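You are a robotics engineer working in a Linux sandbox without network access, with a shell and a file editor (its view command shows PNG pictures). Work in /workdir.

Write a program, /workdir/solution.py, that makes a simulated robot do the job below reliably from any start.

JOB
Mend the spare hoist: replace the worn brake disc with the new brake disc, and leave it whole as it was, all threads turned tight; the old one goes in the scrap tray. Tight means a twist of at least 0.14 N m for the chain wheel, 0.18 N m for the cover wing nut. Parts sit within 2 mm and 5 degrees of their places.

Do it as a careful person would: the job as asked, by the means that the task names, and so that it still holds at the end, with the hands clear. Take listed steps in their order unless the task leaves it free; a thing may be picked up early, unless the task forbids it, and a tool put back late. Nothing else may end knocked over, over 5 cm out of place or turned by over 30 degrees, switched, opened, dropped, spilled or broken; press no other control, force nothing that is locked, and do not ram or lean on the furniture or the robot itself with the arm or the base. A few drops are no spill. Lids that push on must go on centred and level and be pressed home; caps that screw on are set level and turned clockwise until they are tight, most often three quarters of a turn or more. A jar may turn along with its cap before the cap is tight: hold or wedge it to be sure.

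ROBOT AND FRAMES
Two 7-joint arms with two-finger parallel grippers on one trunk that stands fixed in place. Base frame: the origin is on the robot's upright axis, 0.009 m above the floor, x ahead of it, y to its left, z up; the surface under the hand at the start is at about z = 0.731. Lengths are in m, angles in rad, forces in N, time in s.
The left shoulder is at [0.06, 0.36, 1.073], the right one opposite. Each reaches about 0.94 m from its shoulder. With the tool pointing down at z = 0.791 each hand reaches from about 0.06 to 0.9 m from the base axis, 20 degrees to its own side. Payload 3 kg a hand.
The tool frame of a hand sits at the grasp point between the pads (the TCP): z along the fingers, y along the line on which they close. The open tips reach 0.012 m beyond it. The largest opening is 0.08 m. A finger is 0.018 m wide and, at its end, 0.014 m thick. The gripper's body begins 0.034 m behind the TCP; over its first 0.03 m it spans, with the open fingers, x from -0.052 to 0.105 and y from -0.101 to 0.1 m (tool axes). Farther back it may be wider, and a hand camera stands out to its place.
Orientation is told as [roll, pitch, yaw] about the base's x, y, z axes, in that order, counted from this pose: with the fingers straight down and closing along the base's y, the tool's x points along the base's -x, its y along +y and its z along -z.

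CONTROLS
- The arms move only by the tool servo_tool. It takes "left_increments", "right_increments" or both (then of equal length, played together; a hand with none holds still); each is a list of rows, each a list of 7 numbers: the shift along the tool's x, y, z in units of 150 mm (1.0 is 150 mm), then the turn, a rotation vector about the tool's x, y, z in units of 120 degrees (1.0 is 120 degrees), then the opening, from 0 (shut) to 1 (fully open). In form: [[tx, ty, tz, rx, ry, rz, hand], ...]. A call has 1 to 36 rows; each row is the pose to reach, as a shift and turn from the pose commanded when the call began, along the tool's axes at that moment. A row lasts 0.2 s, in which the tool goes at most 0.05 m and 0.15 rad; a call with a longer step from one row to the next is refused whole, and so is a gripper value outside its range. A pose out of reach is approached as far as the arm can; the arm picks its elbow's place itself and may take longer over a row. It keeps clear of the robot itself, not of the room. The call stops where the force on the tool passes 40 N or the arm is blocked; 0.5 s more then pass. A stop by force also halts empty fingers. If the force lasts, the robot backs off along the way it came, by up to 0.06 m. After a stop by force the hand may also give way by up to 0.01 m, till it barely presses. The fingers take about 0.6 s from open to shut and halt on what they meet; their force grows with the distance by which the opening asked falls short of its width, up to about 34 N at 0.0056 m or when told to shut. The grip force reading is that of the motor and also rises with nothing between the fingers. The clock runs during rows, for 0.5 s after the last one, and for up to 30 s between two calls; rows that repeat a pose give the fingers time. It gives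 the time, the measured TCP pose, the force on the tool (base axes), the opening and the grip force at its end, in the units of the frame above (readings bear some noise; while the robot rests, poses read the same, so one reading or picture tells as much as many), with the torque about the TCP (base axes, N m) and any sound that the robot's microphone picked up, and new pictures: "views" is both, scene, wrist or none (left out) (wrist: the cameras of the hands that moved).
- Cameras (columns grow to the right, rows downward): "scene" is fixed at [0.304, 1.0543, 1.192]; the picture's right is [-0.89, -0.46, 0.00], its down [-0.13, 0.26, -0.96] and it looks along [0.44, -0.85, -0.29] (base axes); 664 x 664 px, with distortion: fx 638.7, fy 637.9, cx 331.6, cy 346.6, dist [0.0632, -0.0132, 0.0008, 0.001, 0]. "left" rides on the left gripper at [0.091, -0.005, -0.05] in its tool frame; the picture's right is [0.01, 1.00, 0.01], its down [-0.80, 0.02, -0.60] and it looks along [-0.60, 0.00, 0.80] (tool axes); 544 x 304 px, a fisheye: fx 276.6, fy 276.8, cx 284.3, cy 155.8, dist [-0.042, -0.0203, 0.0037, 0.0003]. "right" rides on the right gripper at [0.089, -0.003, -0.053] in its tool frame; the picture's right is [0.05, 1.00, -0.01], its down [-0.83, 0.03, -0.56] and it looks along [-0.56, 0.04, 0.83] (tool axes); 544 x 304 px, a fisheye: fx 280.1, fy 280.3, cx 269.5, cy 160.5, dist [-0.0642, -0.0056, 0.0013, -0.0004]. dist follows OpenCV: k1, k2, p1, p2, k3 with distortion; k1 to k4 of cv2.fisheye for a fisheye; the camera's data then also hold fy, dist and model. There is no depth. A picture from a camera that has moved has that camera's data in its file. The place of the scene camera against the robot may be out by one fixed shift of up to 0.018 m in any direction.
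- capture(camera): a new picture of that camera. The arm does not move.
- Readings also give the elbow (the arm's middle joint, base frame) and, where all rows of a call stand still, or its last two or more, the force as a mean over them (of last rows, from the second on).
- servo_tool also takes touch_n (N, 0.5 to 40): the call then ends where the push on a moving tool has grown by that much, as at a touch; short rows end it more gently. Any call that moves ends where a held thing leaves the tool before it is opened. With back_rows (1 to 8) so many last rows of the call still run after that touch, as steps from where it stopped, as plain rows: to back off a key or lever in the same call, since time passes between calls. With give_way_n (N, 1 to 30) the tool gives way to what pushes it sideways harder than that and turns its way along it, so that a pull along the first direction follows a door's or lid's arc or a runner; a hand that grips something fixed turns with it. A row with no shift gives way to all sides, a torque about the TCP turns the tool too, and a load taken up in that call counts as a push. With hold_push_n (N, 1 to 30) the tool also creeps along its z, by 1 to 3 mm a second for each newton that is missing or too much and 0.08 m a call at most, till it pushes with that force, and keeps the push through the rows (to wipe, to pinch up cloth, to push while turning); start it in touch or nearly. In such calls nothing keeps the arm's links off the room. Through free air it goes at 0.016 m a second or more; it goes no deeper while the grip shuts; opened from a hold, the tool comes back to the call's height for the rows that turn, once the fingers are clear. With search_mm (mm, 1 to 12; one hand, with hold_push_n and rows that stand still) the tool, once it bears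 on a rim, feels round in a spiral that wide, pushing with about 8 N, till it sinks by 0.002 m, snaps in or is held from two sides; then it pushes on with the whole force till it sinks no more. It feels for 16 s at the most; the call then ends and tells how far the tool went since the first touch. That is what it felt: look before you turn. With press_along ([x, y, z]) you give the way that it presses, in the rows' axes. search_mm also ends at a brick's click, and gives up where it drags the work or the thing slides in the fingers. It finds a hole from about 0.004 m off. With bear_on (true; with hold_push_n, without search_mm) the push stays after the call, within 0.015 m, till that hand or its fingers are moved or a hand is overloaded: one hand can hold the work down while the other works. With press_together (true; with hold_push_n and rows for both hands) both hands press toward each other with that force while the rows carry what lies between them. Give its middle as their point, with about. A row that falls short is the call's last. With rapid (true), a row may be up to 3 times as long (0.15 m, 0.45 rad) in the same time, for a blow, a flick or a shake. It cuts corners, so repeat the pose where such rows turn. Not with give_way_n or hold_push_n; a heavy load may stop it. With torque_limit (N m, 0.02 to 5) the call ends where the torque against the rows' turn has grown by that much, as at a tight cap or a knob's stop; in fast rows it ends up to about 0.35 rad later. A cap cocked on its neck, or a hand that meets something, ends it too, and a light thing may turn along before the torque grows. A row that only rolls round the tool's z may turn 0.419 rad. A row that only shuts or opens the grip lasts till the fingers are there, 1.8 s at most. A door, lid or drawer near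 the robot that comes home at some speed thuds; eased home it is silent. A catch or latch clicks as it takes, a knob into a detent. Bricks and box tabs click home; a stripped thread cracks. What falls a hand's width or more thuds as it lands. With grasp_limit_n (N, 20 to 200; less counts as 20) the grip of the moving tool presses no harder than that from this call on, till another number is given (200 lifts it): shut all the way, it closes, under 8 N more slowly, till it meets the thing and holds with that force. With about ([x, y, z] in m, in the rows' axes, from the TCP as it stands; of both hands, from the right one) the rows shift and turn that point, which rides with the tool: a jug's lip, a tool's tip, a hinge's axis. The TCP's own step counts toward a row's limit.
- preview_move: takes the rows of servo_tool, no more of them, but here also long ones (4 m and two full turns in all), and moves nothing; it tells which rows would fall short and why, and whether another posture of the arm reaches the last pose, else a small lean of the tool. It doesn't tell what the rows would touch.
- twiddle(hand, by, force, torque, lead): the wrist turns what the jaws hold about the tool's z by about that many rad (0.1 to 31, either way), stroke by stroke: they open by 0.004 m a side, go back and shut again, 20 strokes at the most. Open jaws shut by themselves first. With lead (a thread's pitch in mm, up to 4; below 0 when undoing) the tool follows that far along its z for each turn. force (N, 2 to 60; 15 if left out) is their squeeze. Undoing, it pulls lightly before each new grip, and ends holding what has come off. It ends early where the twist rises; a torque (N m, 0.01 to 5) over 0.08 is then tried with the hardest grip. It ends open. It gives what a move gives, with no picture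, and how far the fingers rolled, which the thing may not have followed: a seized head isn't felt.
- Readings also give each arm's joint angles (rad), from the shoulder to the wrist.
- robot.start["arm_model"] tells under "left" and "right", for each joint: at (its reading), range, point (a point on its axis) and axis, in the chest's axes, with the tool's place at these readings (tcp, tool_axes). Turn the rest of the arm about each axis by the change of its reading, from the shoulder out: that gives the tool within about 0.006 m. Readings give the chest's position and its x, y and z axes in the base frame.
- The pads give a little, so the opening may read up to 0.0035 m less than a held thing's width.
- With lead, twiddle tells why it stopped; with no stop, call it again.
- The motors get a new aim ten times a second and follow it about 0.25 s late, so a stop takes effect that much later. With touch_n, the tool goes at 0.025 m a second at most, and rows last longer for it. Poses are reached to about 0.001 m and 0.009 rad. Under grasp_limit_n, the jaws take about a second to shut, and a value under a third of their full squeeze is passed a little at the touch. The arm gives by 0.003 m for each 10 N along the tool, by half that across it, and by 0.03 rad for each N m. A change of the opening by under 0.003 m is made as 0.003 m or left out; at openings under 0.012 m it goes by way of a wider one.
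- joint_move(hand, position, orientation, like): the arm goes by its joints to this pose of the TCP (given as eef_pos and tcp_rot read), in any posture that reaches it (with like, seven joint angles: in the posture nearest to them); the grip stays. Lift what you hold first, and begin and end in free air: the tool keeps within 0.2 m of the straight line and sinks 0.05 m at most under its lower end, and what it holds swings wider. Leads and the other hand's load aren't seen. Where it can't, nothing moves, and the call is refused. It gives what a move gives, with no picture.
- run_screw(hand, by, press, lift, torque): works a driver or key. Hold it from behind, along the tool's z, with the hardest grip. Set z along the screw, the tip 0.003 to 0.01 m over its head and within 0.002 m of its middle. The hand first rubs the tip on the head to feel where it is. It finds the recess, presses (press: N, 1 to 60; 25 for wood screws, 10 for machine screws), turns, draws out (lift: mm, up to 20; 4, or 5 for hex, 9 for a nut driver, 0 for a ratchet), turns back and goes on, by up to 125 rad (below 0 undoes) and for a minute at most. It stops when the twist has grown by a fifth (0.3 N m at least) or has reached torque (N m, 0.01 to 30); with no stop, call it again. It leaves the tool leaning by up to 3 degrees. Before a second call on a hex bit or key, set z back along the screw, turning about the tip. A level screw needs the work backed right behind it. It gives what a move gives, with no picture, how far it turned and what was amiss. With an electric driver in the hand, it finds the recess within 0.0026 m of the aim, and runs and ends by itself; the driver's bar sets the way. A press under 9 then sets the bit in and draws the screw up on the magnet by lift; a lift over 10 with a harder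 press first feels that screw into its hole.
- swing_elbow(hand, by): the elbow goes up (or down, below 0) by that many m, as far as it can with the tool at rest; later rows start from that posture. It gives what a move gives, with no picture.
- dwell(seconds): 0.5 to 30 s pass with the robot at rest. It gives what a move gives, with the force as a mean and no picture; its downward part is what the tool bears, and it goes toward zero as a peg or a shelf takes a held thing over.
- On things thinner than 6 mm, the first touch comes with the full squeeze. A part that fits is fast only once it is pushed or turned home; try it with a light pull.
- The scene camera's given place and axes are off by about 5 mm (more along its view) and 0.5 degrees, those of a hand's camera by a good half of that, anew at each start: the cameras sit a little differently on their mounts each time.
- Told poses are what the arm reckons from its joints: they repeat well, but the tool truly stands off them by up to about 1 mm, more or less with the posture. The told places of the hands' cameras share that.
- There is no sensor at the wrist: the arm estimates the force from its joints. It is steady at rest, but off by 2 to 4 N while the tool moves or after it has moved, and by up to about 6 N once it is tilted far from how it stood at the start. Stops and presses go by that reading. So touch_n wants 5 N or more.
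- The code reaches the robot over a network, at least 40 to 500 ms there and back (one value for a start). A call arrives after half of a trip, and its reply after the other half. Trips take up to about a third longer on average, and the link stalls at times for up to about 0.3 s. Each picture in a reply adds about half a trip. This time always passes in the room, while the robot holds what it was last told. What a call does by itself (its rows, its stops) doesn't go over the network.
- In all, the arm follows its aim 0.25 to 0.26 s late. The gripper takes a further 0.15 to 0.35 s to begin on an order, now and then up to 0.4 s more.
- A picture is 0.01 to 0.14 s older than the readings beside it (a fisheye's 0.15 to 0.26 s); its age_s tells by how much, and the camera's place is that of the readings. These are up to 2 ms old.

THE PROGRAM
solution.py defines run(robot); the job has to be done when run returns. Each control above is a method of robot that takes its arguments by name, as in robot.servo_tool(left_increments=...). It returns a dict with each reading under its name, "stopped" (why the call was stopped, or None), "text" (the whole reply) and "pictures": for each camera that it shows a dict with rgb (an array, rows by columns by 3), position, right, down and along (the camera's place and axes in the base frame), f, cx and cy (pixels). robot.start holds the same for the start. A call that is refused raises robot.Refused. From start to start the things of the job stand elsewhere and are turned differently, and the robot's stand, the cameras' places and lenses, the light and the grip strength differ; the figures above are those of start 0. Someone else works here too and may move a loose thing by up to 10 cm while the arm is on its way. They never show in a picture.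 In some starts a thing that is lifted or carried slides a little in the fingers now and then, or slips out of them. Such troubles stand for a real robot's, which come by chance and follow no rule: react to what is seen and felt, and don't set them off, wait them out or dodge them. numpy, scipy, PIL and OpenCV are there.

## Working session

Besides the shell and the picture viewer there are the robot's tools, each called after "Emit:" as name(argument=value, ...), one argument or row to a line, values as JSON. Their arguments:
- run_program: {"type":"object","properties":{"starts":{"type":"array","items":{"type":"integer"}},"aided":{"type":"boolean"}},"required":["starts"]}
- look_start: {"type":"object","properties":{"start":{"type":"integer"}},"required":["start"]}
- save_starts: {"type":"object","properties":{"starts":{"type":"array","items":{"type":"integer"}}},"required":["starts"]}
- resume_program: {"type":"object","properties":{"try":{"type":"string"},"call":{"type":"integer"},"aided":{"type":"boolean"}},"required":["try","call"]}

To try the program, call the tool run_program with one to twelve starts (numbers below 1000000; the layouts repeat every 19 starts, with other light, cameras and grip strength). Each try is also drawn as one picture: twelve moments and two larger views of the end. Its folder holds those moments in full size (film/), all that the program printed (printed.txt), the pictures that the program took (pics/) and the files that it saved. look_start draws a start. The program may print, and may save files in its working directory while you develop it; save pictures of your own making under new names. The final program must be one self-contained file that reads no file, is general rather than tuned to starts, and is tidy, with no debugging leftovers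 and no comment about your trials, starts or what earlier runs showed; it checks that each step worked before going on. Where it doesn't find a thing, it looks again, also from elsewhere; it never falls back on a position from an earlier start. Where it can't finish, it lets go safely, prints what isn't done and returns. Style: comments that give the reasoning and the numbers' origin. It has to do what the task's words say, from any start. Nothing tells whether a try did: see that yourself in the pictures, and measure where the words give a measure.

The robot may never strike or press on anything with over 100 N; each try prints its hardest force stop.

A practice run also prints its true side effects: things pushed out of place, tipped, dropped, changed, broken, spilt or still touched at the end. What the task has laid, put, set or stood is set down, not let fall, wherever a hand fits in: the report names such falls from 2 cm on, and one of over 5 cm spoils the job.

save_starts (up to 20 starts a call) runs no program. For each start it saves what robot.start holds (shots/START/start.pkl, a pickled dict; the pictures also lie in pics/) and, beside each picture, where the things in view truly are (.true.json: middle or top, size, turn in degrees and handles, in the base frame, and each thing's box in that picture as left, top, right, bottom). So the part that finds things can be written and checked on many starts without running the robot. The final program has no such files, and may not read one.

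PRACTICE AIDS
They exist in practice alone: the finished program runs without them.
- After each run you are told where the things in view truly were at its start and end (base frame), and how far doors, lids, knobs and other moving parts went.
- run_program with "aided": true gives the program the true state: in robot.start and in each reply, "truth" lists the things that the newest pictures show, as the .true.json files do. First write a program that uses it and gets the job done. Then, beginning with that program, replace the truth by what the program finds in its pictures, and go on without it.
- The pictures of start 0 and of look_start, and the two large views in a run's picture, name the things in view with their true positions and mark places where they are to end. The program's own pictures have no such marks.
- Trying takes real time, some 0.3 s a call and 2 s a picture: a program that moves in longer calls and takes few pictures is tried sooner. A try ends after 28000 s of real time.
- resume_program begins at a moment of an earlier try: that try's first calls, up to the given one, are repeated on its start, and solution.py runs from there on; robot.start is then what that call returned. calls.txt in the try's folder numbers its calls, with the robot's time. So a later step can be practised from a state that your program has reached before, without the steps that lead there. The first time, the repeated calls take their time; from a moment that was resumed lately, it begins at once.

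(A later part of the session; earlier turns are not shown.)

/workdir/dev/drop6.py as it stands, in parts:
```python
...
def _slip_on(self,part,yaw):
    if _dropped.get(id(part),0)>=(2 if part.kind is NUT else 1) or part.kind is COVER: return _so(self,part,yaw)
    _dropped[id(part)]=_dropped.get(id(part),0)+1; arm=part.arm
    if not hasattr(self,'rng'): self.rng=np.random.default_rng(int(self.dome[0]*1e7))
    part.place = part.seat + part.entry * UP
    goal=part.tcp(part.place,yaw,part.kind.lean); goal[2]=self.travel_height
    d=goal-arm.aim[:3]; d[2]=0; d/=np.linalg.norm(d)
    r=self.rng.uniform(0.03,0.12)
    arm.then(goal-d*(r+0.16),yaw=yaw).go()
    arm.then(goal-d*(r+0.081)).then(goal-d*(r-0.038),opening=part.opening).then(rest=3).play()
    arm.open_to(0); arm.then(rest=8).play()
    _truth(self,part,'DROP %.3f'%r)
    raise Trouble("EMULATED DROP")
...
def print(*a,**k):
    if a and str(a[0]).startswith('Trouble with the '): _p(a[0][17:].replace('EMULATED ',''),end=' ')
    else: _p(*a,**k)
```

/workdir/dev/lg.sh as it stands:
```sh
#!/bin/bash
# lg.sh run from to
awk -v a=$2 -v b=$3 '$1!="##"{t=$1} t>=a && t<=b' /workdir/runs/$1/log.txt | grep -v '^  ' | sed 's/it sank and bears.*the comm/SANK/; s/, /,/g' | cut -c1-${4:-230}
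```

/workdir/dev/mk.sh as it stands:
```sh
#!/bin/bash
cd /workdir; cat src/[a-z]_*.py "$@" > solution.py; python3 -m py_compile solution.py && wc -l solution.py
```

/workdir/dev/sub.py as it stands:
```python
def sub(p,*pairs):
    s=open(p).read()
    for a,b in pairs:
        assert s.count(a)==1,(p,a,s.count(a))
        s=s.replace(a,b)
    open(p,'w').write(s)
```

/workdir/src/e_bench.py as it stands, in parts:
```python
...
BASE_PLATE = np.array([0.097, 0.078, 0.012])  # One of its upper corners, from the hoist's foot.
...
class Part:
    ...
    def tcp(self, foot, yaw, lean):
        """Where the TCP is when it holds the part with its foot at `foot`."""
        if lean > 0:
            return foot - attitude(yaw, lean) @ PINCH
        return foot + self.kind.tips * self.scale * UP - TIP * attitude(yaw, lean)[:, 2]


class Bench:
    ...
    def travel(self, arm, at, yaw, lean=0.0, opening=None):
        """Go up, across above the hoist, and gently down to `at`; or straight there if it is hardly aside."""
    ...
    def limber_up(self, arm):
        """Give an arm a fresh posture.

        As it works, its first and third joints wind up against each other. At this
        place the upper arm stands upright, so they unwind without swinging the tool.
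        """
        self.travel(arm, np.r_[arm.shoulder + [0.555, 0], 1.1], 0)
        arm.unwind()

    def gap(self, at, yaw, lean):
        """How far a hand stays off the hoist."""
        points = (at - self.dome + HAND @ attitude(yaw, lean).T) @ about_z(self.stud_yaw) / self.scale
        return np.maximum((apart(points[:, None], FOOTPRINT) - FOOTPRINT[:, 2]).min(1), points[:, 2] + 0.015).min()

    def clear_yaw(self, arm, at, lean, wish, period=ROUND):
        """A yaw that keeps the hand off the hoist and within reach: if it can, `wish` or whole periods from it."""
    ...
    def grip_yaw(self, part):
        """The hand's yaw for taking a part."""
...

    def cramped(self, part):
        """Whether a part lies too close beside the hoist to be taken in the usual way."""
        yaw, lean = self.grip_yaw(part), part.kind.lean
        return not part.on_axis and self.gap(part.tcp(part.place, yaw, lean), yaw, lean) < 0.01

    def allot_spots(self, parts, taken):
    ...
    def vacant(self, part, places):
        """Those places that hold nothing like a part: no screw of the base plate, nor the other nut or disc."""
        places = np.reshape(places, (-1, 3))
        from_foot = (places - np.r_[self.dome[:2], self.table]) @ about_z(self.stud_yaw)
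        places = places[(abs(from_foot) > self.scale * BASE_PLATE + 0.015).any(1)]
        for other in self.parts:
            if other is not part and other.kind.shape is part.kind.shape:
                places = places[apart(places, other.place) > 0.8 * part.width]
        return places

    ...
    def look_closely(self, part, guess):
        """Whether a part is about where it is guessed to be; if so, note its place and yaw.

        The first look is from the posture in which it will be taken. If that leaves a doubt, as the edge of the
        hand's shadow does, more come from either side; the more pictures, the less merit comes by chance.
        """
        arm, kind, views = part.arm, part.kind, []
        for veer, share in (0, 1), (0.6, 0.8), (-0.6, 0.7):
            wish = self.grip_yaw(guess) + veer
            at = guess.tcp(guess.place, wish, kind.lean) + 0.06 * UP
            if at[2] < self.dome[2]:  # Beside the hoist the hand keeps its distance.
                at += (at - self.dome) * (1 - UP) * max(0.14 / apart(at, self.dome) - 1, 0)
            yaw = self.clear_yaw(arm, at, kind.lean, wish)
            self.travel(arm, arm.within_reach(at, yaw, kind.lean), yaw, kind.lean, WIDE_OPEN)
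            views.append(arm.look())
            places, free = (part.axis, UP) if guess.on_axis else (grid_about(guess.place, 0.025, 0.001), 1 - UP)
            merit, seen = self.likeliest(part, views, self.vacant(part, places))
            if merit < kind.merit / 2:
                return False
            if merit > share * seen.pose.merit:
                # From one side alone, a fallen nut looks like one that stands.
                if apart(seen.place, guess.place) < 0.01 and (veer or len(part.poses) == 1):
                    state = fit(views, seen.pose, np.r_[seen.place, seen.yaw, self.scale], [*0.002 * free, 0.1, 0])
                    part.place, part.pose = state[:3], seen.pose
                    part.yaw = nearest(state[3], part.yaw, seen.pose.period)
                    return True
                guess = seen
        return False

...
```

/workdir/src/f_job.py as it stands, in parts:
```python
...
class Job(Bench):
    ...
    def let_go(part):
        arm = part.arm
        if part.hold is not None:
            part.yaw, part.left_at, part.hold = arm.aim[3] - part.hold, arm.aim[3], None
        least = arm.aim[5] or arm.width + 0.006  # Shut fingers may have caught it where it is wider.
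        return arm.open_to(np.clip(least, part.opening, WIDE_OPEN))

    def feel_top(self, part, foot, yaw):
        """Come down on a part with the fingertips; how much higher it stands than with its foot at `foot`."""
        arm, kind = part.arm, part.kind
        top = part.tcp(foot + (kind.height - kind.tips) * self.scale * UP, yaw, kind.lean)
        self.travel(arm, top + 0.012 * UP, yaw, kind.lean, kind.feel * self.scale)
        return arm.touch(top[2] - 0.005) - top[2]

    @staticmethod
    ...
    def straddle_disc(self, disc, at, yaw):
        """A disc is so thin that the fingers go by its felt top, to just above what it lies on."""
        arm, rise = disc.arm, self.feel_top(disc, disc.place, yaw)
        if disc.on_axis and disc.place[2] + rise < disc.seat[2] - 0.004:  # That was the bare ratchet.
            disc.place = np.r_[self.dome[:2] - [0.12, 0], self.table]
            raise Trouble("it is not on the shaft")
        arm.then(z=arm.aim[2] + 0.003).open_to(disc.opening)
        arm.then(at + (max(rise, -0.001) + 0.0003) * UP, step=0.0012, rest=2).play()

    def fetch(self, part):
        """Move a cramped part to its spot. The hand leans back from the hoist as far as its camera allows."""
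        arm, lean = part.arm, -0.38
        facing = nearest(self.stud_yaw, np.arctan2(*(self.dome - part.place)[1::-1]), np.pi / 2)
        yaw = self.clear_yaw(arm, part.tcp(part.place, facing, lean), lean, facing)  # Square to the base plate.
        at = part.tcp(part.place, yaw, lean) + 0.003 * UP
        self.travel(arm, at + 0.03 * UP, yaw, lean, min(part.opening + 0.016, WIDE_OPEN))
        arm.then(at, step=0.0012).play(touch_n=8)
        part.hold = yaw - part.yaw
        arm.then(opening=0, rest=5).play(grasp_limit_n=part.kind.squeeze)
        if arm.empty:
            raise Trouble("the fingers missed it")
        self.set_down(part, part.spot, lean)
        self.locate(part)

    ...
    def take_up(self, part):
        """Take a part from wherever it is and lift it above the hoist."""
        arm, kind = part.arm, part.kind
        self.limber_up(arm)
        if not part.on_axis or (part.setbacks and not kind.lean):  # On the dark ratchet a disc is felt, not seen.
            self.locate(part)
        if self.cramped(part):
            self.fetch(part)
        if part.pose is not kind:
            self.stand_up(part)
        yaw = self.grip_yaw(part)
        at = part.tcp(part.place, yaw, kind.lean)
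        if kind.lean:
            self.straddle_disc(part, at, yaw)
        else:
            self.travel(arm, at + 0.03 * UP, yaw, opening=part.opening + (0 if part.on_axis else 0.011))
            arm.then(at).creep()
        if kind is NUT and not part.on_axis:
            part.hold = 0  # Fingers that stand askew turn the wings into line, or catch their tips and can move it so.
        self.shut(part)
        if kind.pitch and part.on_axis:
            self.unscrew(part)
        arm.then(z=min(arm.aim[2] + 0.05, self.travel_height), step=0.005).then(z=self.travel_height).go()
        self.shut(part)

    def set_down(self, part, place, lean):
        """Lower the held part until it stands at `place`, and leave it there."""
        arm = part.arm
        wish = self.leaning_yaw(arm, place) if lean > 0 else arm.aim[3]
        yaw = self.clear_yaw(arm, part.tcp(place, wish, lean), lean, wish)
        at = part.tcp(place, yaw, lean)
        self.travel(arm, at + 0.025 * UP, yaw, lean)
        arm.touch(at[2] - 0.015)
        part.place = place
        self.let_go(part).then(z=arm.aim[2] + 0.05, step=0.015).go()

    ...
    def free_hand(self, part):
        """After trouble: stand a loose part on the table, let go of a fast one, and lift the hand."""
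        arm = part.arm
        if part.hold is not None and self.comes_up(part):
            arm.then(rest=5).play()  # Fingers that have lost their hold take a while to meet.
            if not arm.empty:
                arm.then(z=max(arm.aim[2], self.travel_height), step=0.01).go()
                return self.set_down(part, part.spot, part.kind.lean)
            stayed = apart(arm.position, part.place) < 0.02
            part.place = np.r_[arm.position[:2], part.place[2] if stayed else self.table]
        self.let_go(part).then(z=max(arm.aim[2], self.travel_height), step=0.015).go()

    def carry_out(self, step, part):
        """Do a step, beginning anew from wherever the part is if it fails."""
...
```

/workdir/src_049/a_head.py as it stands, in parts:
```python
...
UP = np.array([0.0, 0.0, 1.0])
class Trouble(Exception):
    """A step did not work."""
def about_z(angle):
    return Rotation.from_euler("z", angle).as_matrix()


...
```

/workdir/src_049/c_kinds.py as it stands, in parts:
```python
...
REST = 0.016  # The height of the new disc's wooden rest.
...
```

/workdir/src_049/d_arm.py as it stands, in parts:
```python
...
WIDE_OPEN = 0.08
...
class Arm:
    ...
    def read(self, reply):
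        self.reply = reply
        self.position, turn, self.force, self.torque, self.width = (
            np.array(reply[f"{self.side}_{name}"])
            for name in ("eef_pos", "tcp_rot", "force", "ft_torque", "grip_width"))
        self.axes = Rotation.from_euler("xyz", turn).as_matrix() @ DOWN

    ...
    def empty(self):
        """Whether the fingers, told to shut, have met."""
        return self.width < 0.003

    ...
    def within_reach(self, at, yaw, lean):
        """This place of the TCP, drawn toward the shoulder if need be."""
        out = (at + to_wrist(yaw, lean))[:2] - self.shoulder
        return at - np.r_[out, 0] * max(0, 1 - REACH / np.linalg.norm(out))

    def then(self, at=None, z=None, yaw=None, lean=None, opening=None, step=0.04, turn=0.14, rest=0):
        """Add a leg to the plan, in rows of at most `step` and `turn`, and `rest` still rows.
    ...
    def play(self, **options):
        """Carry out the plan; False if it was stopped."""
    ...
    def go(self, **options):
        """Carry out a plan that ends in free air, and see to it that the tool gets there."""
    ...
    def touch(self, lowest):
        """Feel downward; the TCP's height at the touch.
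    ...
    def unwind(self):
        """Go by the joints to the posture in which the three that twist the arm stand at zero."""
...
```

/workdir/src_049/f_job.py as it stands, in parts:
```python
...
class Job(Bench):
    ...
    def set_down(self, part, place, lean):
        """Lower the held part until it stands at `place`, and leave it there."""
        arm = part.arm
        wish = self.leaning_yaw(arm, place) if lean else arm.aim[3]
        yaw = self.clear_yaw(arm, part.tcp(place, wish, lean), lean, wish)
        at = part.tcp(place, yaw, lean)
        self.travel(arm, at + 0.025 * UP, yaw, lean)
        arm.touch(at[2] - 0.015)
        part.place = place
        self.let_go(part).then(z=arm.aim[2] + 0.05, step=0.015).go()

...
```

```bash
cd /workdir && cat > dev/tr.py <<'E'
# troubles with the hand's pose in the hoist's frame
import re,sys,glob,numpy as np
for d in sorted(sum([glob.glob('runs/%s*'%a) for a in sys.argv[1:]],[])):
    L=open(d+'/log.txt').read().split('\n')
    sv=[l for l in L if l.startswith('## survey')][0]
    dome=np.array(eval(re.findall(r'\[[^\]]*\]',sv)[0])); yaw=float(sv.split()[3]); table=float(sv.split()[4])
    R=np.array([[np.cos(yaw),-np.sin(yaw)],[np.sin(yaw),np.cos(yaw)]])
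    rel=lambda p:[*((np.array(p[:2])-dome[:2])@R).round(3).tolist(),round(p[2]-table,3)]
    print('==',d[5:]); fit=None; last=None; n=0
    for i,l in enumerate(L):
        if l.startswith('## fit'): s=eval(l[l.index('['):]); fit=(l[7:l.index('[')].split()[-1],rel(s))
        elif l and not l.startswith('##') and 'p=' in l: cur=l
        elif 'TROUBLE' in l and 'EMULATED' not in l and 'every try' not in l:
            key=l.split()[2]+l.split()[-2][:3]
            n=n+1 if key==last else 0; last=key
            if n>1: continue
            p=eval(re.search(r'p=(\[[^\]]*\])',cur).group(1)); r=eval(re.search(r'r=(\[[^\]]*\])',cur).group(1))
            print(cur.split()[0],cur.split()[1],l[11:].replace('<genexpr>/','').replace('hand met something on its way','MET')[-70:],'| hand',rel(p),'lean %.2f yaw %.2f'%(r[1],r[2]),re.search(r'w=[^/]*',cur).group(0),'|',*fit)
E
python3 dev/tr.py 050 | sed 's/, /,/g'
```

```text
== 050_start0
842 L lay_on/take_up/straddle_disc it is not on the shaft | hand [-0.001,0.001,0.115] lean 0.58 yaw -3.05 w=0.0361 | disc [-0.253,0.013,0.016]
1101 L screw_on/take_up/creep the left MET | hand [0.003,-0.198,0.042] lean 0.00 yaw 0.36 w=0.06 | wheel [0.003,-0.198,0.0]
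1128 L screw_on/take_up/creep the left MET | hand [0.001,-0.199,0.042] lean -0.00 yaw 1.22 w=0.06 | wheel [0.001,-0.199,0.0]
1388 L press_on/take_up/_locate/locate the shaft cap is not to be seen | hand [0.167,-0.071,0.218] lean 0.25 yaw -0.00 w=0.0 | cap [-0.129,-0.178,0.0]
2172 L look_closely/travel/creep the left MET | hand [-0.046,0.094,0.107] lean 0.02 yaw 0.85 w=0.08 | nut [0.088,-0.229,0.0]
2851 L look_closely/travel/creep the left MET | hand [-0.044,0.093,0.107] lean 0.02 yaw 0.82 w=0.08 | nut [0.088,-0.229,0.0]
3532 L ok_closely/travel/creep the left hand cannot reach [0.821 0.19  0.807] | hand [-0.046,0.095,0.08] lean 0.01 yaw 0.92 w=0.079 | nut [0.088,-0.229,0.0]
3790 L screw_on/take_up/stand_up the fingers missed its wings | hand [0.009,-0.135,0.061] lean 0.00 yaw 0.85 w=0.0 | nut [0.009,-0.135,0.0]
4801 L screw_on/take_up/_locate/locate the wing nut is not to be seen | hand [0.201,-0.041,0.076] lean 0.00 yaw 0.41 w=0.0795 | nut [0.009,-0.135,0.0]
5792 L screw_on/take_up/_locate/locate the wing nut is not to be seen | hand [-0.056,0.008,0.207] lean -0.01 yaw 2.40 w=0.08 | nut [-0.217,-0.169,0.0]
== 050_start11
628 R put_aside/take_up/take_stop it slipped out of the right hand | hand [0.001,0.0,0.162] lean 0.00 yaw 2.77 w=0.0 | cap [0.117,-0.186,0.0]
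876 L lay_on/take_up/shut the fingers did not close on it squarely | hand [-0.128,-0.023,0.022] lean 0.57 yaw 0.88 w=0.0 | disc [-0.128,-0.023,0.004]
922 L lay_on/take_up/shut the fingers did not close on it squarely | hand [-0.123,-0.016,0.021] lean 0.58 yaw 0.84 w=0.0 | disc [-0.123,-0.015,0.004]
== 050_start14
1034 L lay_on/take_up/fetch the fingers missed it | hand [-0.123,0.107,0.03] lean -0.38 yaw -1.29 w=0.0 | disc [-0.119,0.109,0.0]
1097 L lay_on/take_up/shut the fingers did not close on it squarely | hand [-0.118,0.119,0.024] lean 0.58 yaw 1.77 w=0.0 | disc [-0.12,0.118,0.0]
1358 L screw_on/take_up/creep the left hand cannot reach [0.607 0.088 0.785] | hand [0.015,-0.12,0.042] lean -0.00 yaw -0.01 w=0.0618 | wheel [0.014,-0.12,0.0]
1790 L press_on/take_up/_locate/locate the shaft cap is not to be seen | hand [0.163,-0.047,0.226] lean 0.25 yaw 0.00 w=0.0 | cap [-0.089,-0.201,0.0]
3244 L screw_on/take_up/stand_up it fell over again | hand [0.224,-0.156,0.076] lean 0.00 yaw -2.94 w=0.08 | nut [0.224,-0.156,0.0]
3505 L screw_on/take_up/stand_up it fell over again | hand [0.227,-0.149,0.076] lean 0.00 yaw -2.42 w=0.08 | nut [0.226,-0.149,0.0]
3915 L look_closely/travel/creep the left MET | hand [0.118,0.021,0.093] lean -0.00 yaw 1.41 w=0.08 | nut [0.252,-0.189,0.0]
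4009 L look_closely/travel/creep the left MET | hand [0.118,0.021,0.093] lean -0.00 yaw 1.40 w=0.0797 | nut [0.252,-0.189,0.0]
== 050_start169
1262 R screw_on/take_up/_locate/locate the chain wheel is not to be seen | hand [0.266,0.094,0.097] lean 0.00 yaw 2.75 w=0.0799 | wheel [0.024,-0.187,0.0]
1424 R press_on/take_up/_locate/locate the shaft cap is not to be seen | hand [0.158,-0.036,0.22] lean 0.25 yaw -0.00 w=0.0 | cap [-0.086,-0.2,0.0]
1841 L screw_on/take_up/stand_up it fell over again | hand [0.148,-0.205,0.076] lean -0.00 yaw 1.09 w=0.0797 | nut [0.15,-0.207,0.0]
1924 L stand_up/travel/creep/take_stop it slipped out of the left hand | hand [0.134,-0.175,0.185] lean 0.89 yaw -2.36 w=0.01 | nut [0.15,-0.207,0.0]
2493 L look_closely/travel/creep the left MET | hand [-0.075,0.051,0.11] lean 0.02 yaw 0.97 w=0.0797 | nut [0.168,-0.221,0.0]
2876 L look_closely/travel/creep the left MET | hand [-0.074,0.05,0.109] lean 0.03 yaw 0.97 w=0.0799 | nut [0.168,-0.221,0.0]
3054 R screw_on/take_up/creep the right MET | hand [0.121,-0.056,0.03] lean -0.01 yaw 0.52 w=0.04 | nut [0.121,-0.056,0.0]
3108 R screw_on/take_up/creep the right MET | hand [0.121,-0.056,0.03] lean 0.00 yaw 0.52 w=0.04 | nut [0.121,-0.056,0.0]
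== 050_start17
870 L lay_on/take_up/_locate/locate the new disc is not to be seen | hand [0.147,-0.095,0.222] lean 0.25 yaw 0.00 w=0.0 | disc [-0.23,-0.028,0.016]
974 L screw_on/take_up/creep the left MET | hand [0.025,-0.247,0.043] lean 0.00 yaw 0.41 w=0.0616 | wheel [0.025,-0.246,0.0]
1000 L screw_on/take_up/creep the left MET | hand [0.025,-0.246,0.043] lean -0.00 yaw 1.21 w=0.0616 | wheel [0.025,-0.245,0.0]
1236 L press_on/_slip_on/slip_on it does not go on | hand [-0.005,-0.008,0.166] lean 0.00 yaw -1.20 w=0.0223 | cap [0.088,-0.125,0.0]
1335 L press_on/take_up/_locate/locate the shaft cap is not to be seen | hand [0.142,-0.092,0.222] lean 0.25 yaw 0.00 w=0.0 | cap [0.088,-0.125,0.0]
1731 L screw_on/take_up/stand_up/take_stop it slipped out of the left hand | hand [-0.134,-0.254,0.023] lean -0.00 yaw -0.43 w=0.0143 | nut [-0.134,-0.253,0.0]
3039 R look_closely/travel/creep the right MET | hand [-0.131,-0.079,0.117] lean 0.00 yaw -2.50 w=0.0797 | nut [0.222,-0.164,0.0]
3406 R look_closely/travel/creep the right MET | hand [-0.099,-0.046,0.108] lean -0.01 yaw -0.98 w=0.0799 | nut [0.222,-0.164,0.0]
== 050_start3
863 L _up/straddle_disc/feel_top/touch the left hand felt nothing beneath it | hand [-0.059,-0.17,0.029] lean 0.58 yaw 3.00 w=0.0358 | disc [-0.059,-0.172,0.016]
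899 L _up/straddle_disc/feel_top/touch the left hand felt nothing beneath it | hand [-0.061,-0.172,0.028] lean 0.57 yaw -2.44 w=0.0358 | disc [-0.061,-0.172,0.016]
1163 R screw_on/take_up/creep the right MET | hand [-0.014,-0.314,0.041] lean 0.00 yaw 2.81 w=0.0595 | wheel [-0.013,-0.314,0.0]
1213 R screw_on/take_up/creep the right MET | hand [-0.015,-0.315,0.041] lean 0.00 yaw -2.76 w=0.0595 | wheel [-0.015,-0.314,0.0]
1380 R press_on/take_up/creep the right hand cannot reach [0.512 0.021 0.757] | hand [-0.101,-0.222,0.017] lean -0.01 yaw 1.25 w=0.0467 | cap [-0.1,-0.223,0.0]
1415 R press_on/take_up/creep the right hand cannot reach [0.512 0.021 0.757] | hand [-0.101,-0.222,0.017] lean -0.01 yaw 1.15 w=0.0467 | cap [-0.1,-0.222,0.0]
1582 R press_on/take_up/_locate/locate the shaft cap is not to be seen | hand [0.157,-0.042,0.215] lean 0.25 yaw 0.00 w=0.0 | cap [-0.1,-0.222,0.0]
2083 R screw_on/take_up/fetch the fingers missed it | hand [-0.019,-0.098,0.016] lean -0.38 yaw -0.28 w=0.0026 | nut [-0.018,-0.091,0.0]
2874 R look_closely/travel/creep the right MET | hand [-0.005,0.068,0.136] lean -0.00 yaw 0.85 w=0.0794 | nut [-0.018,-0.091,0.0]
3635 R look_closely/travel/creep the right MET | hand [-0.005,0.068,0.135] lean 0.00 yaw 0.78 w=0.0797 | nut [-0.018,-0.091,0.0]
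== 050_start5
924 L lay_on/take_up/_locate/locate the new disc is not to be seen | hand [0.097,-0.142,0.216] lean 0.25 yaw 0.00 w=0.0 | disc [-0.266,0.074,0.016]
== 050_start8
936 L lay_on/take_up/straddle_disc it is not on the shaft | hand [0.0,0.001,0.114] lean 0.58 yaw -3.12 w=0.036 | disc [-0.18,-0.157,0.016]
1009 L h/set_down/travel/creep the left hand cannot reach [0.409 0.414 0.771] | hand [-0.296,-0.289,0.133] lean -0.38 yaw 0.03 w=0.0498 | disc [-0.025,-0.106,0.0]
1026 L ee_hand/set_down/travel the left hand cannot reach [0.415 0.414 0.95 ] | hand [-0.313,-0.324,0.205] lean 0.43 yaw -2.09 w=0.0498 | disc [-0.025,-0.106,0.0]
1034 L free_hand the left hand cannot reach [0.377 0.428 0.95 ] | hand [-0.313,-0.324,0.209] lean 0.45 yaw -2.14 w=0.0578 | disc [-0.025,-0.106,0.0]
1039 L free_hand the left hand cannot reach [0.373 0.429 0.95 ] | hand [-0.314,-0.323,0.215] lean 0.46 yaw -2.17 w=0.0578 | disc [-0.025,-0.106,0.0]
1052 L _carry_out/free_hand the left hand cannot reach [0.373 0.43  0.95 ] | hand [-0.314,-0.323,0.216] lean 0.46 yaw -2.17 w=0.0578 | disc [-0.025,-0.106,0.0]
```

```bash
cd /workdir && grep -H "fetch p=\|fetch/set_down/let_go" runs/050_*/log.txt | sed 's/, /,/g; s/runs.050_//; s/F=.*w=/w=/; s/j=\[[^]]*\]//' | cut -c1-220; dev/lg.sh 050_start11 868 878 260; dev/lg.sh 050_start3 820 865 150 | grep "##"
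```

```text
start11/log.txt:1013 L lay_on/take_up/fetch p=[0.6478,0.0981,0.7616] r=[0.002,-0.38,-1.605] w=0.0749/0    
start11/log.txt:1016 L lay_on/take_up/fetch p=[0.6477,0.0981,0.7616] r=[0.003,-0.38,-1.605] w=0.0499/39    [('new',0.647,0.095,0.744,70.0,0)]
start11/log.txt:1034 L fetch/set_down/let_go/open_to p=[0.4334,0.2063,0.7614] r=[0.002,-0.378,-1.604] w=0.059/0    
start14/log.txt:1030 L lay_on/take_up/fetch p=[0.8483,0.1985,0.7762] r=[-0.004,-0.384,-1.293] w=0.0794/0  TOUCH  
start14/log.txt:1034 L lay_on/take_up/fetch p=[0.8481,0.1986,0.7761] r=[0.003,-0.382,-1.293] w=0.0/29    [('new',0.858,0.194,0.747,-55.0,0)]
start14/log.txt:1402 L screw_on/take_up/fetch p=[0.6015,0.0888,0.7866] r=[-0.002,-0.379,-0.117] w=0.0669/0    
start14/log.txt:1405 L screw_on/take_up/fetch p=[0.6015,0.0887,0.7867] r=[-0.002,-0.379,-0.117] w=0.0378/38    
start14/log.txt:1425 L fetch/set_down/let_go/open_to p=[0.5325,0.0892,0.7848] r=[0.0,-0.382,-0.108] w=0.0515/0    [('wheel',0.541,0.088,0.747,-3.0,0)]
start3/log.txt:2080 R screw_on/take_up/fetch p=[0.6318,-0.0697,0.7597] r=[0.0,-0.38,-0.271] w=0.0448/0    
start3/log.txt:2083 R screw_on/take_up/fetch p=[0.6299,-0.0693,0.7589] r=[-0.004,-0.378,-0.276] w=0.0026/33    
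start5/log.txt:1457 R screw_on/take_up/fetch p=[0.641,-0.0638,0.7588] r=[-0.002,-0.379,-0.103] w=0.0451/0    
start5/log.txt:1459 R screw_on/take_up/fetch p=[0.6413,-0.0632,0.7607] r=[0.002,-0.38,-0.103] w=0.009/35    [('nut',0.64,-0.058,0.736,175.0,88)]
start5/log.txt:1476 R fetch/set_down/let_go/open_to p=[0.551,-0.1843,0.7605] r=[0.0,-0.38,-0.103] w=0.0291/0    [('nut',0.55,-0.179,0.736,174.0,90)]
start5/log.txt:2493 R screw_on/take_up/fetch p=[0.7127,-0.2037,0.7587] r=[-0.003,-0.379,1.472] w=0.0451/0    
start5/log.txt:2495 R screw_on/take_up/fetch p=[0.7127,-0.2037,0.7591] r=[0.002,-0.379,1.468] w=0.0109/35    [('nut',0.72,-0.194,0.738,41.0,83)]
start5/log.txt:2513 R fetch/set_down/let_go/open_to p=[0.5556,-0.2793,0.7592] r=[0.002,-0.38,1.466] w=0.0288/0    [('nut',0.564,-0.27,0.736,43.0,90)]
start8/log.txt:995 L lay_on/take_up/fetch p=[0.5928,0.1465,0.7488] r=[0.004,-0.377,0.028] w=0.0739/0    
start8/log.txt:997 L lay_on/take_up/fetch p=[0.5928,0.1463,0.7489] r=[0.004,-0.379,0.028] w=0.0498/34    [('new',0.601,0.146,0.733,-103.0,180)]
868 L take_up/straddle_disc/feel_top/touch p=[0.6351,0.1003,0.7647] r=[-0.002,0.574,0.88] F=[0.7,-2.3,-1.5] Tz=0.08 w=0.036/1 j=[0.7,-0.5,1.1,1.2,0.6] TOUCH  
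870 L take_up/straddle_disc/feel_top/touch p=[0.6351,0.1004,0.7647] r=[-0.002,0.574,0.88] F=[0.3,-2.1,-2.5] Tz=0.07 w=0.036/0 j=[0.7,-0.5,1.1,1.2,0.6] TOUCH  [('new',0.635,0.102,0.744,68.0,0)]
## feel new disc -3.5 entry 0.0
871 L lay_on/take_up/straddle_disc/open_to p=[0.6353,0.1009,0.7694] r=[-0.005,0.574,0.88] F=[0.0,1.1,1.7] Tz=-0.02 w=0.0588/0 j=[0.7,-0.5,1.0,1.2,0.6]   
873 L lay_on/take_up/straddle_disc p=[0.6355,0.101,0.7686] r=[-0.024,0.58,0.867] F=[-4.2,2.4,11.4] Tz=-0.16 w=0.0581/0 j=[0.7,-0.5,1.1,1.2,0.6]   
875 L lay_on/take_up/shut p=[0.6351,0.1013,0.7643] r=[0.007,0.571,0.881] F=[-0.5,2.3,6.1] Tz=0.09 w=0.0/30 j=[0.7,-0.5,1.0,1.2,0.6]   [('new',0.641,0.096,0.743,68.0,0)]
876 L lay_on/take_up/shut p=[0.6351,0.1013,0.7643] r=[0.007,0.571,0.883] F=[-0.6,2.3,6.1] Tz=0.11 w=0.0/30 j=[0.7,-0.5,1.0,1.2,0.6]   
## TROUBLE lay_on/take_up/shut the fingers did not close on it squarely
878 L free_hand/let_go/open_to p=[0.6346,0.1046,0.7653] r=[0.003,0.572,0.881] F=[-5.1,7.1,1.8] Tz=0.01 w=0.0574/0 j=[0.7,-0.5,1.0,1.2,0.6]   [('new',0.642,0.096,0.744,68.0,0)]
## look 26
## match new disc 1 0.0 [0.0,0.0,0.0] 0.0
## look 27
## look 28
## look 29
## match new disc 3 0.3861 [0.5577,-0.0228,0.7585] 0.0
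## look 30
## match new disc 1 0.2953 [0.5587,-0.0228,0.7585] 0.0
## fit new disc [0.5596,-0.0243,0.7585,0.0559,0.9655]
## TROUBLE take_up/straddle_disc/feel_top/touch the left hand felt nothing beneath it
```

```bash
cd /workdir && python3 - <<'E'
exec(open('dev/sub.py').read())
sub('src/d_arm.py',("return self.width < 0.003","return self.width < 0.0015"))
sub('src/e_bench.py',
('''    def cramped(self, part):
        """Whether a part lies too close beside the hoist to be taken in the usual way."""
        yaw, lean = self.grip_yaw(part), part.kind.lean
        return not part.on_axis and self.gap(part.tcp(part.place, yaw, lean), yaw, lean) < 0.01
''','''    def off_plate(self, places):
        """How far places lie off the hoist's base plate."""
        from_foot = (places - np.r_[self.dome[:2], self.table]) @ about_z(self.stud_yaw)
        return (abs(from_foot) - self.scale * BASE_PLATE).max(-1)
'''),
('''        from_foot = (places - np.r_[self.dome[:2], self.table]) @ about_z(self.stud_yaw)
        places = places[(abs(from_foot) > self.scale * BASE_PLATE + 0.015).any(1)]
''','''        places = places[self.off_plate(places) > 0.015]
'''),
('''            yaw = self.clear_yaw(arm, at, kind.lean, wish)
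            self.travel(arm, arm.within_reach(at, yaw, kind.lean), yaw, kind.lean, WIDE_OPEN)
''','''            yaw = self.clear_yaw(arm, at, kind.lean, wish)
            at = arm.within_reach(at, yaw, kind.lean)
            if self.gap(at, yaw, kind.lean) < 0.005:
                return False
            self.travel(arm, at, yaw, kind.lean, WIDE_OPEN)
'''),
('''        self.travel(arm, np.r_[arm.shoulder + [0.555, 0], 1.1], 0)
        arm.unwind()
''','''        try:
            self.travel(arm, np.r_[arm.shoulder + [0.555, 0], 1.1], 0)
        finally:
            if arm.position[2] > 1.05:  # In free air, even if it is too twisted to get all the way.
                arm.unwind()
'''))
sub('src/f_job.py',
("if self.cramped(part):","if part.setbacks and self.off_plate(part.place) < part.opening / 2 + 0.03:"),
('"""Move a cramped part to its spot. The hand leans back from the hoist as far as its camera allows."""',
 '"""Move a part from close beside the hoist to its spot. The hand leans back as far as its camera allows."""'),
("if lean > 0 else arm.aim[3]","if lean else arm.aim[3]"),
('''        self.travel(arm, top + 0.012 * UP, yaw, kind.lean, kind.feel * self.scale)
        return arm.touch(top[2] - 0.005) - top[2]
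''','''        doubt = 0 if part.on_axis else REST  # A loose disc may be on its rest or off it.
        self.travel(arm, top + (0.012 + doubt) * UP, yaw, kind.lean, kind.feel * self.scale)
        return arm.touch(top[2] - 0.005 - doubt) - top[2]
'''),
('''            raise Trouble("it is not on the shaft")
''','''            raise Trouble("it is not on the shaft")
        if not disc.on_axis and not -0.003 < rise < 0.006:  # Then it was not seen in its true place either.
            disc.place = disc.place + rise * UP
            raise Trouble("it lies at another height than it seemed to")
'''),
('''        self.let_go(part).then(z=max(arm.aim[2], self.travel_height), step=0.015).go()

    def carry_out''','''        self.let_go(part).then(z=max(arm.aim[2], self.travel_height), step=0.015).play()

    def carry_out'''))
E
grep -n "on_axis" src/f_job.py; awk 'length>120' src/*.py
```

```text
36:        doubt = 0 if part.on_axis else REST  # A loose disc may be on its rest or off it.
53:        if disc.on_axis and disc.place[2] + rise < disc.seat[2] - 0.004:  # That was the bare ratchet.
56:        if not disc.on_axis and not -0.003 < rise < 0.006:  # Then it was not seen in its true place either.
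102:        if not part.on_axis or (part.setbacks and not kind.lean):  # On the dark ratchet a disc is felt, not seen.
113:            self.travel(arm, at + 0.03 * UP, yaw, opening=part.opening + (0 if part.on_axis else 0.011))
115:        if kind is NUT and not part.on_axis:
118:        if kind.pitch and part.on_axis:
```

```bash
cd /workdir && sed -i 's/r=self.rng.uniform(0.03,0.12)/r=self.rng.uniform(0.085 if part.kind in (WHEEL,CAP) else 0.05,0.14)/; s/part.kind in (WHEEL,CAP)/part.kind.name in ("chain wheel","shaft cap")/' dev/drop6.py && dev/mk.sh dev/log2.py dev/drop6.py
```

```text
1303 solution.py
```

Emit:
run_program(
  starts=[169,0,8,14,3,11],
  aided=true,
)

```text
start 169: the program ran to its end; ended at 2982 s after 1180 calls; force stops 0; side effects: none; picture: runs/051_start169/film.png
truly, at the start (base frame, m): bronze backing ring middle [0.724, -0.003, 0.83], turned -97.0 degrees; ratchet middle [0.724, -0.003, 0.837], turned -97.0 degrees; new brake disc middle [0.725, 0.228, 0.759], turned -88.0 degrees; hoist cover middle [0.724, -0.003, 0.879], turned -97.0 degrees; chain wheel middle [0.724, -0.003, 0.864], turned -97.0 degrees; cover wing nut middle [0.732, 0.06, 0.885], turned 165.0 degrees; cover wing nut middle [0.716, -0.067, 0.883], turned -97.0 degrees; worn brake disc middle [0.724, -0.003, 0.844], turned -97.0 degrees; hoist scrap top [0.806, -0.294, 0.744], turned -98.0 degrees; disc rest middle [0.73, 0.229, 0.748], turned -69.0 degrees
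truly, at the end (base frame, m): 
new disc: DROP. LOST new disc
chain wheel: DROP. shaft cap: DROP. wing nut: DROP. wing nut: it fell over again. wing nut: DROP. wing nut: DROP. wing nut: it slipped out of the right hand. wing nut: it slipped out of the right hand. wing nut: it slipped out of the right hand. The hoist is mended.

start 0: the program ran to its end; ended at 3357 s after 1175 calls; force stops 0; side effects: hoist disc on the floor; picture: runs/051_start0/film.png
truly, at the start (base frame, m): bronze backing ring middle [0.73, 0.133, 0.824], turned -85.0 degrees; ratchet middle [0.73, 0.133, 0.831], turned -85.0 degrees; new brake disc middle [0.721, 0.386, 0.751], turned 64.0 degrees; hoist cover middle [0.73, 0.133, 0.875], turned -85.0 degrees; chain wheel middle [0.73, 0.133, 0.86], turned -85.0 degrees; cover wing nut middle [0.723, 0.198, 0.881], turned 99.0 degrees; cover wing nut middle [0.736, 0.067, 0.88], turned -135.0 degrees; worn brake disc middle [0.73, 0.133, 0.839], turned -85.0 degrees; hoist scrap top [0.646, -0.1, 0.735], turned -69.0 degrees; scrap tray middle [0.646, -0.1, 0.745], turned -69.0 degrees
truly, at the end (base frame, m): bronze backing ring middle [0.73, 0.133, 0.824], turned -85.0 degrees; ratchet middle [0.73, 0.133, 0.831], turned -85.0 degrees; hoist cover middle [0.73, 0.132, 0.875], turned -84.0 degrees; chain wheel middle [0.73, 0.133, 0.86], turned 4.0 degrees; cover wing nut middle [0.723, 0.198, 0.879], turned 163.0 degrees; cover wing nut middle [0.345, 0.239, 0.738], turned 58.0 degrees; worn brake disc middle [0.646, -0.1, 0.738], turned -96.0 degrees; hoist scrap top [0.646, -0.1, 0.735], turned -69.0 degrees
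new disc: DROP. LOST new disc
chain wheel: DROP. shaft cap: DROP. wing nut: DROP. wing nut: DROP. wing nut: it fell over again. wing nut: DROP. LOST wing nut
The hoist is mended.

start 8: the program ran to its end; ended at 3608 s after 1459 calls; force stops 0; side effects: none; picture: runs/051_start8/film.png
truly, at the start (base frame, m): bronze backing ring middle [0.704, 0.124, 0.821], turned -88.0 degrees; ratchet middle [0.704, 0.124, 0.828], turned -88.0 degrees; new brake disc middle [0.543, 0.299, 0.753], turned 75.0 degrees; hoist cover middle [0.704, 0.124, 0.869], turned -88.0 degrees; chain wheel middle [0.704, 0.124, 0.855], turned -88.0 degrees; cover wing nut middle [0.702, 0.186, 0.873], turned -88.0 degrees; cover wing nut middle [0.706, 0.062, 0.873], turned -88.0 degrees; worn brake disc middle [0.704, 0.124, 0.835], turned -88.0 degrees; hoist scrap top [0.588, -0.172, 0.737], turned -87.0 degrees; scrap tray middle [0.588, -0.172, 0.746], turned -87.0 degrees; disc rest middle [0.542, 0.298, 0.742], turned -85.0 degrees
truly, at the end (base frame, m): 
new disc: DROP. new disc: the fingers missed it. new disc: the fingers missed it. new disc: the fingers missed it. new disc: the fingers missed it. new disc: the fingers missed it. LOST new disc
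chain wheel: DROP. shaft cap: DROP. shaft cap: it does not go on. LOST shaft cap
cover: the fingers did not close on it squarely. cover: it is not down on its seat. cover: it is not down on its seat. cover: it is not down on its seat. cover: it is not down on its seat. cover: the fingers did not close on it squarely. LOST cover
wing nut: DROP. wing nut: the left hand cannot reach [0.575 0.122 0.75 ]. wing nut: the left hand cannot reach [0.576 0.122 0.75 ]. wing nut: the left hand cannot reach [0.576 0.122 0.75 ]. wing nut: the left hand cannot reach [0.576 0.122 0.75 ]. wing nut: the left hand cannot reach [0.575 0.122 0.75 ]. LOST wing nut
wing nut: DROP. wing nut: DROP. The hoist is mended.

start 14: the program ran to its end; ended at 3996 s after 1291 calls; force stops 1, the hardest at 50 N; side effects: none; picture: runs/051_start14/film.png
truly, at the start (base frame, m): bronze backing ring middle [0.728, 0.088, 0.839], turned -97.0 degrees; ratchet middle [0.728, 0.088, 0.847], turned -97.0 degrees; new brake disc middle [0.798, 0.233, 0.767], turned -127.0 degrees; hoist cover middle [0.728, 0.088, 0.891], turned -97.0 degrees; chain wheel middle [0.728, 0.088, 0.875], turned -97.0 degrees; cover wing nut middle [0.735, 0.154, 0.895], turned -133.0 degrees; cover wing nut middle [0.72, 0.023, 0.897], turned -38.0 degrees; worn brake disc middle [0.728, 0.088, 0.854], turned -97.0 degrees; hoist scrap top [0.757, -0.297, 0.751], turned -143.0 degrees; disc rest middle [0.803, 0.235, 0.755], turned -106.0 degrees
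truly, at the end (base frame, m): bronze backing ring middle [0.728, 0.088, 0.839], turned -97.0 degrees; ratchet middle [0.728, 0.088, 0.847], turned -97.0 degrees; new brake disc middle [0.728, 0.089, 0.854], turned -129.0 degrees; hoist cover middle [0.728, 0.089, 0.891], turned -97.0 degrees; chain wheel middle [0.728, 0.088, 0.875], turned -70.0 degrees; cover wing nut middle [0.735, 0.154, 0.894], turned -82.0 degrees; cover wing nut middle [0.72, 0.023, 0.894], turned 79.0 degrees; worn brake disc middle [0.759, -0.296, 0.754], turned -115.0 degrees; hoist scrap top [0.757, -0.297, 0.751], turned -143.0 degrees
new disc: DROP. new disc: the fingers missed it. new disc: it lies at another height than it seemed to. chain wheel: DROP. shaft cap: DROP. wing nut: DROP. wing nut: DROP. wing nut: it fell over again. wing nut: DROP. wing nut: it fell over again. wing nut: DROP. The hoist is mended.

start 3: the program ran to its end; ended at 3231 s after 1133 calls; force stops 0; side effects: none; picture: runs/051_start3/film.png
truly, at the start (base frame, m): bronze backing ring middle [0.727, -0.095, 0.829], turned -94.0 degrees; ratchet middle [0.727, -0.095, 0.836], turned -94.0 degrees; new brake disc middle [0.703, 0.089, 0.761], turned 80.0 degrees; hoist cover middle [0.727, -0.095, 0.877], turned -94.0 degrees; chain wheel middle [0.727, -0.095, 0.863], turned -94.0 degrees; cover wing nut middle [0.731, -0.034, 0.883], turned 132.0 degrees; cover wing nut middle [0.722, -0.157, 0.881], turned -94.0 degrees; worn brake disc middle [0.727, -0.095, 0.843], turned -94.0 degrees; hoist scrap top [0.85, -0.327, 0.747], turned -98.0 degrees; disc rest middle [0.703, 0.089, 0.751], turned -100.0 degrees
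truly, at the end (base frame, m): bronze backing ring middle [0.727, -0.095, 0.829], turned -94.0 degrees; ratchet middle [0.727, -0.095, 0.836], turned -94.0 degrees; new brake disc middle [0.727, -0.096, 0.843], turned -173.0 degrees; hoist cover middle [0.727, -0.095, 0.877], turned -94.0 degrees; chain wheel middle [0.727, -0.095, 0.863], turned -115.0 degrees; cover wing nut middle [0.528, -0.177, 0.749], turned 16.0 degrees; cover wing nut middle [0.537, -0.296, 0.752], turned -20.0 degrees; worn brake disc middle [0.853, -0.326, 0.749], turned -117.0 degrees
new disc: DROP. chain wheel: DROP. shaft cap: DROP. wing nut: DROP. wing nut: DROP. wing nut: it fell over again. wing nut: it fell over again. wing nut: it fell over again. wing nut: it fell over again. LOST wing nut
wing nut: the right hand met something on its way. wing nut: the right hand met something on its way. wing nut: the right hand met something on its way. wing nut: the right hand met something on its way. wing nut: the right hand met something on its way. wing nut: the right hand met something on its way. LOST wing nut
The hoist is mended.

start 11: the program ran to its end; ended at 3382 s after 1346 calls; force stops 2, the hardest at 40 N; side effects: none; picture: runs/051_start11/film.png
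truly, at the start (base frame, m): bronze backing ring middle [0.653, -0.028, 0.831], turned -92.0 degrees; ratchet middle [0.653, -0.028, 0.838], turned -92.0 degrees; new brake disc middle [0.609, 0.228, 0.763], turned 86.0 degrees; hoist cover middle [0.653, -0.028, 0.88], turned -92.0 degrees; chain wheel middle [0.653, -0.028, 0.865], turned -92.0 degrees; cover wing nut middle [0.655, 0.034, 0.884], turned 16.0 degrees; cover wing nut middle [0.651, -0.09, 0.885], turned -84.0 degrees; worn brake disc middle [0.653, -0.028, 0.846], turned -92.0 degrees; hoist scrap top [0.562, -0.351, 0.747], turned -128.0 degrees; scrap tray middle [0.562, -0.351, 0.757], turned -128.0 degrees; disc rest middle [0.612, 0.227, 0.752], turned -94.0 degrees
truly, at the end (base frame, m): bronze backing ring middle [0.653, -0.028, 0.831], turned -92.0 degrees; ratchet middle [0.653, -0.028, 0.838], turned -92.0 degrees; new brake disc middle [0.654, -0.028, 0.846], turned -78.0 degrees; hoist cover middle [0.654, -0.028, 0.88], turned -92.0 degrees; chain wheel middle [0.653, -0.028, 0.865], turned 159.0 degrees; cover wing nut middle [0.655, 0.034, 0.884], turned 65.0 degrees; cover wing nut middle [0.651, -0.09, 0.884], turned -166.0 degrees; worn brake disc middle [0.564, -0.349, 0.75], turned -119.0 degrees; hoist scrap top [0.562, -0.351, 0.747], turned -128.0 degrees; scrap tray middle [0.562, -0.351, 0.757], turned -128.0 degrees
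new disc: DROP. new disc: the fingers missed it. new disc: the fingers did not close on it squarely. chain wheel: DROP. shaft cap: DROP. cover: it slipped out of the right hand. wing nut: DROP. wing nut: DROP. wing nut: it slipped out of the left hand. wing nut: it fell over again. wing nut: DROP. wing nut: it slipped out of the right hand. wing nut: DROP. The hoist is mended.
```

```bash
cd /workdir; grep -H "## DROP" runs/051_*/log.txt | sed 's/np.float64//g; s/runs.051_//; s/.log.txt:## DROP//' | grep "LOST\|disc\|cap" | cut -c1-120; python3 dev/tr.py 051_start8 051_start3 051_start169 051_start14| sed 's/, /,/g' | grep -v cover
```

```text
start0 0.080 new disc {(-0.731, -0.019, (-0.74), 180)}
start0 LOST new disc {(-0.731, -0.019, (-0.74), 180)}
start0 0.122 shaft cap {(-0.076, -0.111, (0.0), 0)}
start0 LOST wing nut {(-0.142, -0.374, (-0.005), 124), (-0.065, -0.001, (0.138), 0)}
start11 0.125 new disc set()
start11 0.130 shaft cap {(-0.072, -0.135, (0.001), 0)}
start14 0.097 new disc {(-0.112, 0.044, (0.006), 14)}
start14 0.134 shaft cap {(-0.067, -0.154, (0.001), 0)}
start169 0.065 new disc set()
start169 LOST new disc set()
start169 0.094 shaft cap set()
start3 0.133 new disc {(-0.332, -0.057, (0.0), 180)}
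start3 0.110 shaft cap {(-0.056, -0.109, (0.0), 0)}
start3 LOST wing nut {(0.215, -0.174, (0.0), 0), (0.097, -0.192, (-0.005), 124)}
start3 LOST wing nut {(0.215, -0.174, (0.0), 0), (0.097, -0.192, (-0.005), 124)}
start8 0.134 new disc {(-0.011, -0.127, (-0.005), 154)}
start8 LOST new disc {(-0.028, -0.115, (-0.001), 180)}
start8 0.136 shaft cap set()
start8 LOST shaft cap set()
start8 LOST cover set()
start8 LOST wing nut {(-0.001, -0.129, (-0.001), 0), (-0.057, -0.288, (-0.001), 0)}
== 051_start14
1033 L lay_on/take_up/fetch the fingers missed it | hand [-0.119,0.045,0.034] lean -0.38 yaw -1.88 w=0.0 | disc [-0.114,0.044,0.016]
1210 L y_on/take_up/straddle_disc it lies at another height than it seemed to | hand [0.281,-0.229,0.022] lean 0.58 yaw -2.71 w=0.0378 | disc [0.281,-0.229,0.004]
2410 L screw_on/take_up/stand_up it fell over again | hand [0.149,-0.203,0.076] lean 0.00 yaw 0.57 w=0.08 | nut [0.149,-0.203,0.0]
3228 L screw_on/take_up/stand_up it fell over again | hand [0.195,-0.137,0.076] lean 0.00 yaw -2.29 w=0.0797 | nut [0.196,-0.137,0.0]
== 051_start169
949 L lay_on/take_up/_locate/locate the new disc is not to be seen | hand [0.125,-0.081,0.221] lean 0.25 yaw 0.00 w=0.0 | disc [-0.229,-0.028,0.016]
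1686 L screw_on/take_up/stand_up it fell over again | hand [0.12,-0.187,0.076] lean 0.00 yaw -2.58 w=0.0797 | nut [0.121,-0.187,0.0]
2602 R ew_on/start_thread/_slip_on/take_stop it slipped out of the right hand | hand [0.229,-0.169,0.221] lean 0.00 yaw -0.86 w=0.0 | nut [0.222,-0.162,0.0]
2659 R _slip_on/slip_on/travel/take_stop it slipped out of the right hand | hand [0.161,-0.097,0.221] lean 0.01 yaw 0.34 w=0.0 | nut [0.229,-0.169,0.0]
2718 R screw_on/take_up/take_stop it slipped out of the right hand | hand [0.168,-0.103,0.088] lean -0.00 yaw 0.08 w=0.0 | nut [0.168,-0.103,0.0]
== 051_start3
2275 R screw_on/take_up/stand_up it fell over again | hand [0.106,-0.204,0.076] lean 0.00 yaw -0.34 w=0.08 | nut [0.106,-0.203,0.0]
2497 R screw_on/take_up/stand_up it fell over again | hand [0.099,-0.183,0.076] lean -0.00 yaw -0.86 w=0.08 | nut [0.099,-0.184,0.0]
2892 R screw_on/take_up/creep the right MET | hand [0.213,-0.173,0.019] lean -0.00 yaw 2.82 w=0.0397 | nut [0.213,-0.172,0.0]
2962 R screw_on/take_up/creep the right MET | hand [0.213,-0.174,0.02] lean 0.00 yaw 2.81 w=0.0397 | nut [0.213,-0.173,0.0]
== 051_start8
974 L lay_on/take_up/fetch the fingers missed it | hand [-0.011,-0.131,0.031] lean -0.38 yaw 0.02 w=0.0 | disc [-0.011,-0.127,0.016]
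1034 L lay_on/take_up/fetch the fingers missed it | hand [-0.032,-0.119,0.031] lean -0.38 yaw 0.02 w=0.0 | disc [-0.032,-0.115,0.016]
1626 L press_on/_slip_on/slip_on it does not go on | hand [0.001,-0.007,0.163] lean 0.00 yaw -1.20 w=0.0203 | cap [0.003,-0.206,0.0]
1752 L press_on/take_up/_locate/locate the shaft cap is not to be seen | hand [0.172,-0.059,0.216] lean 0.25 yaw 0.00 w=0.0 | cap [0.003,-0.206,0.0]
2496 L screw_on/take_up/creep the left hand cannot reach [0.575 0.122 0.75 ] | hand [-0.001,-0.128,0.018] lean -0.01 yaw 0.27 w=0.0398 | nut [-0.001,-0.129,0.0]
2558 L screw_on/take_up/creep the left hand cannot reach [0.576 0.122 0.75 ] | hand [-0.001,-0.128,0.017] lean -0.01 yaw 0.26 w=0.0402 | nut [-0.001,-0.129,0.0]
```

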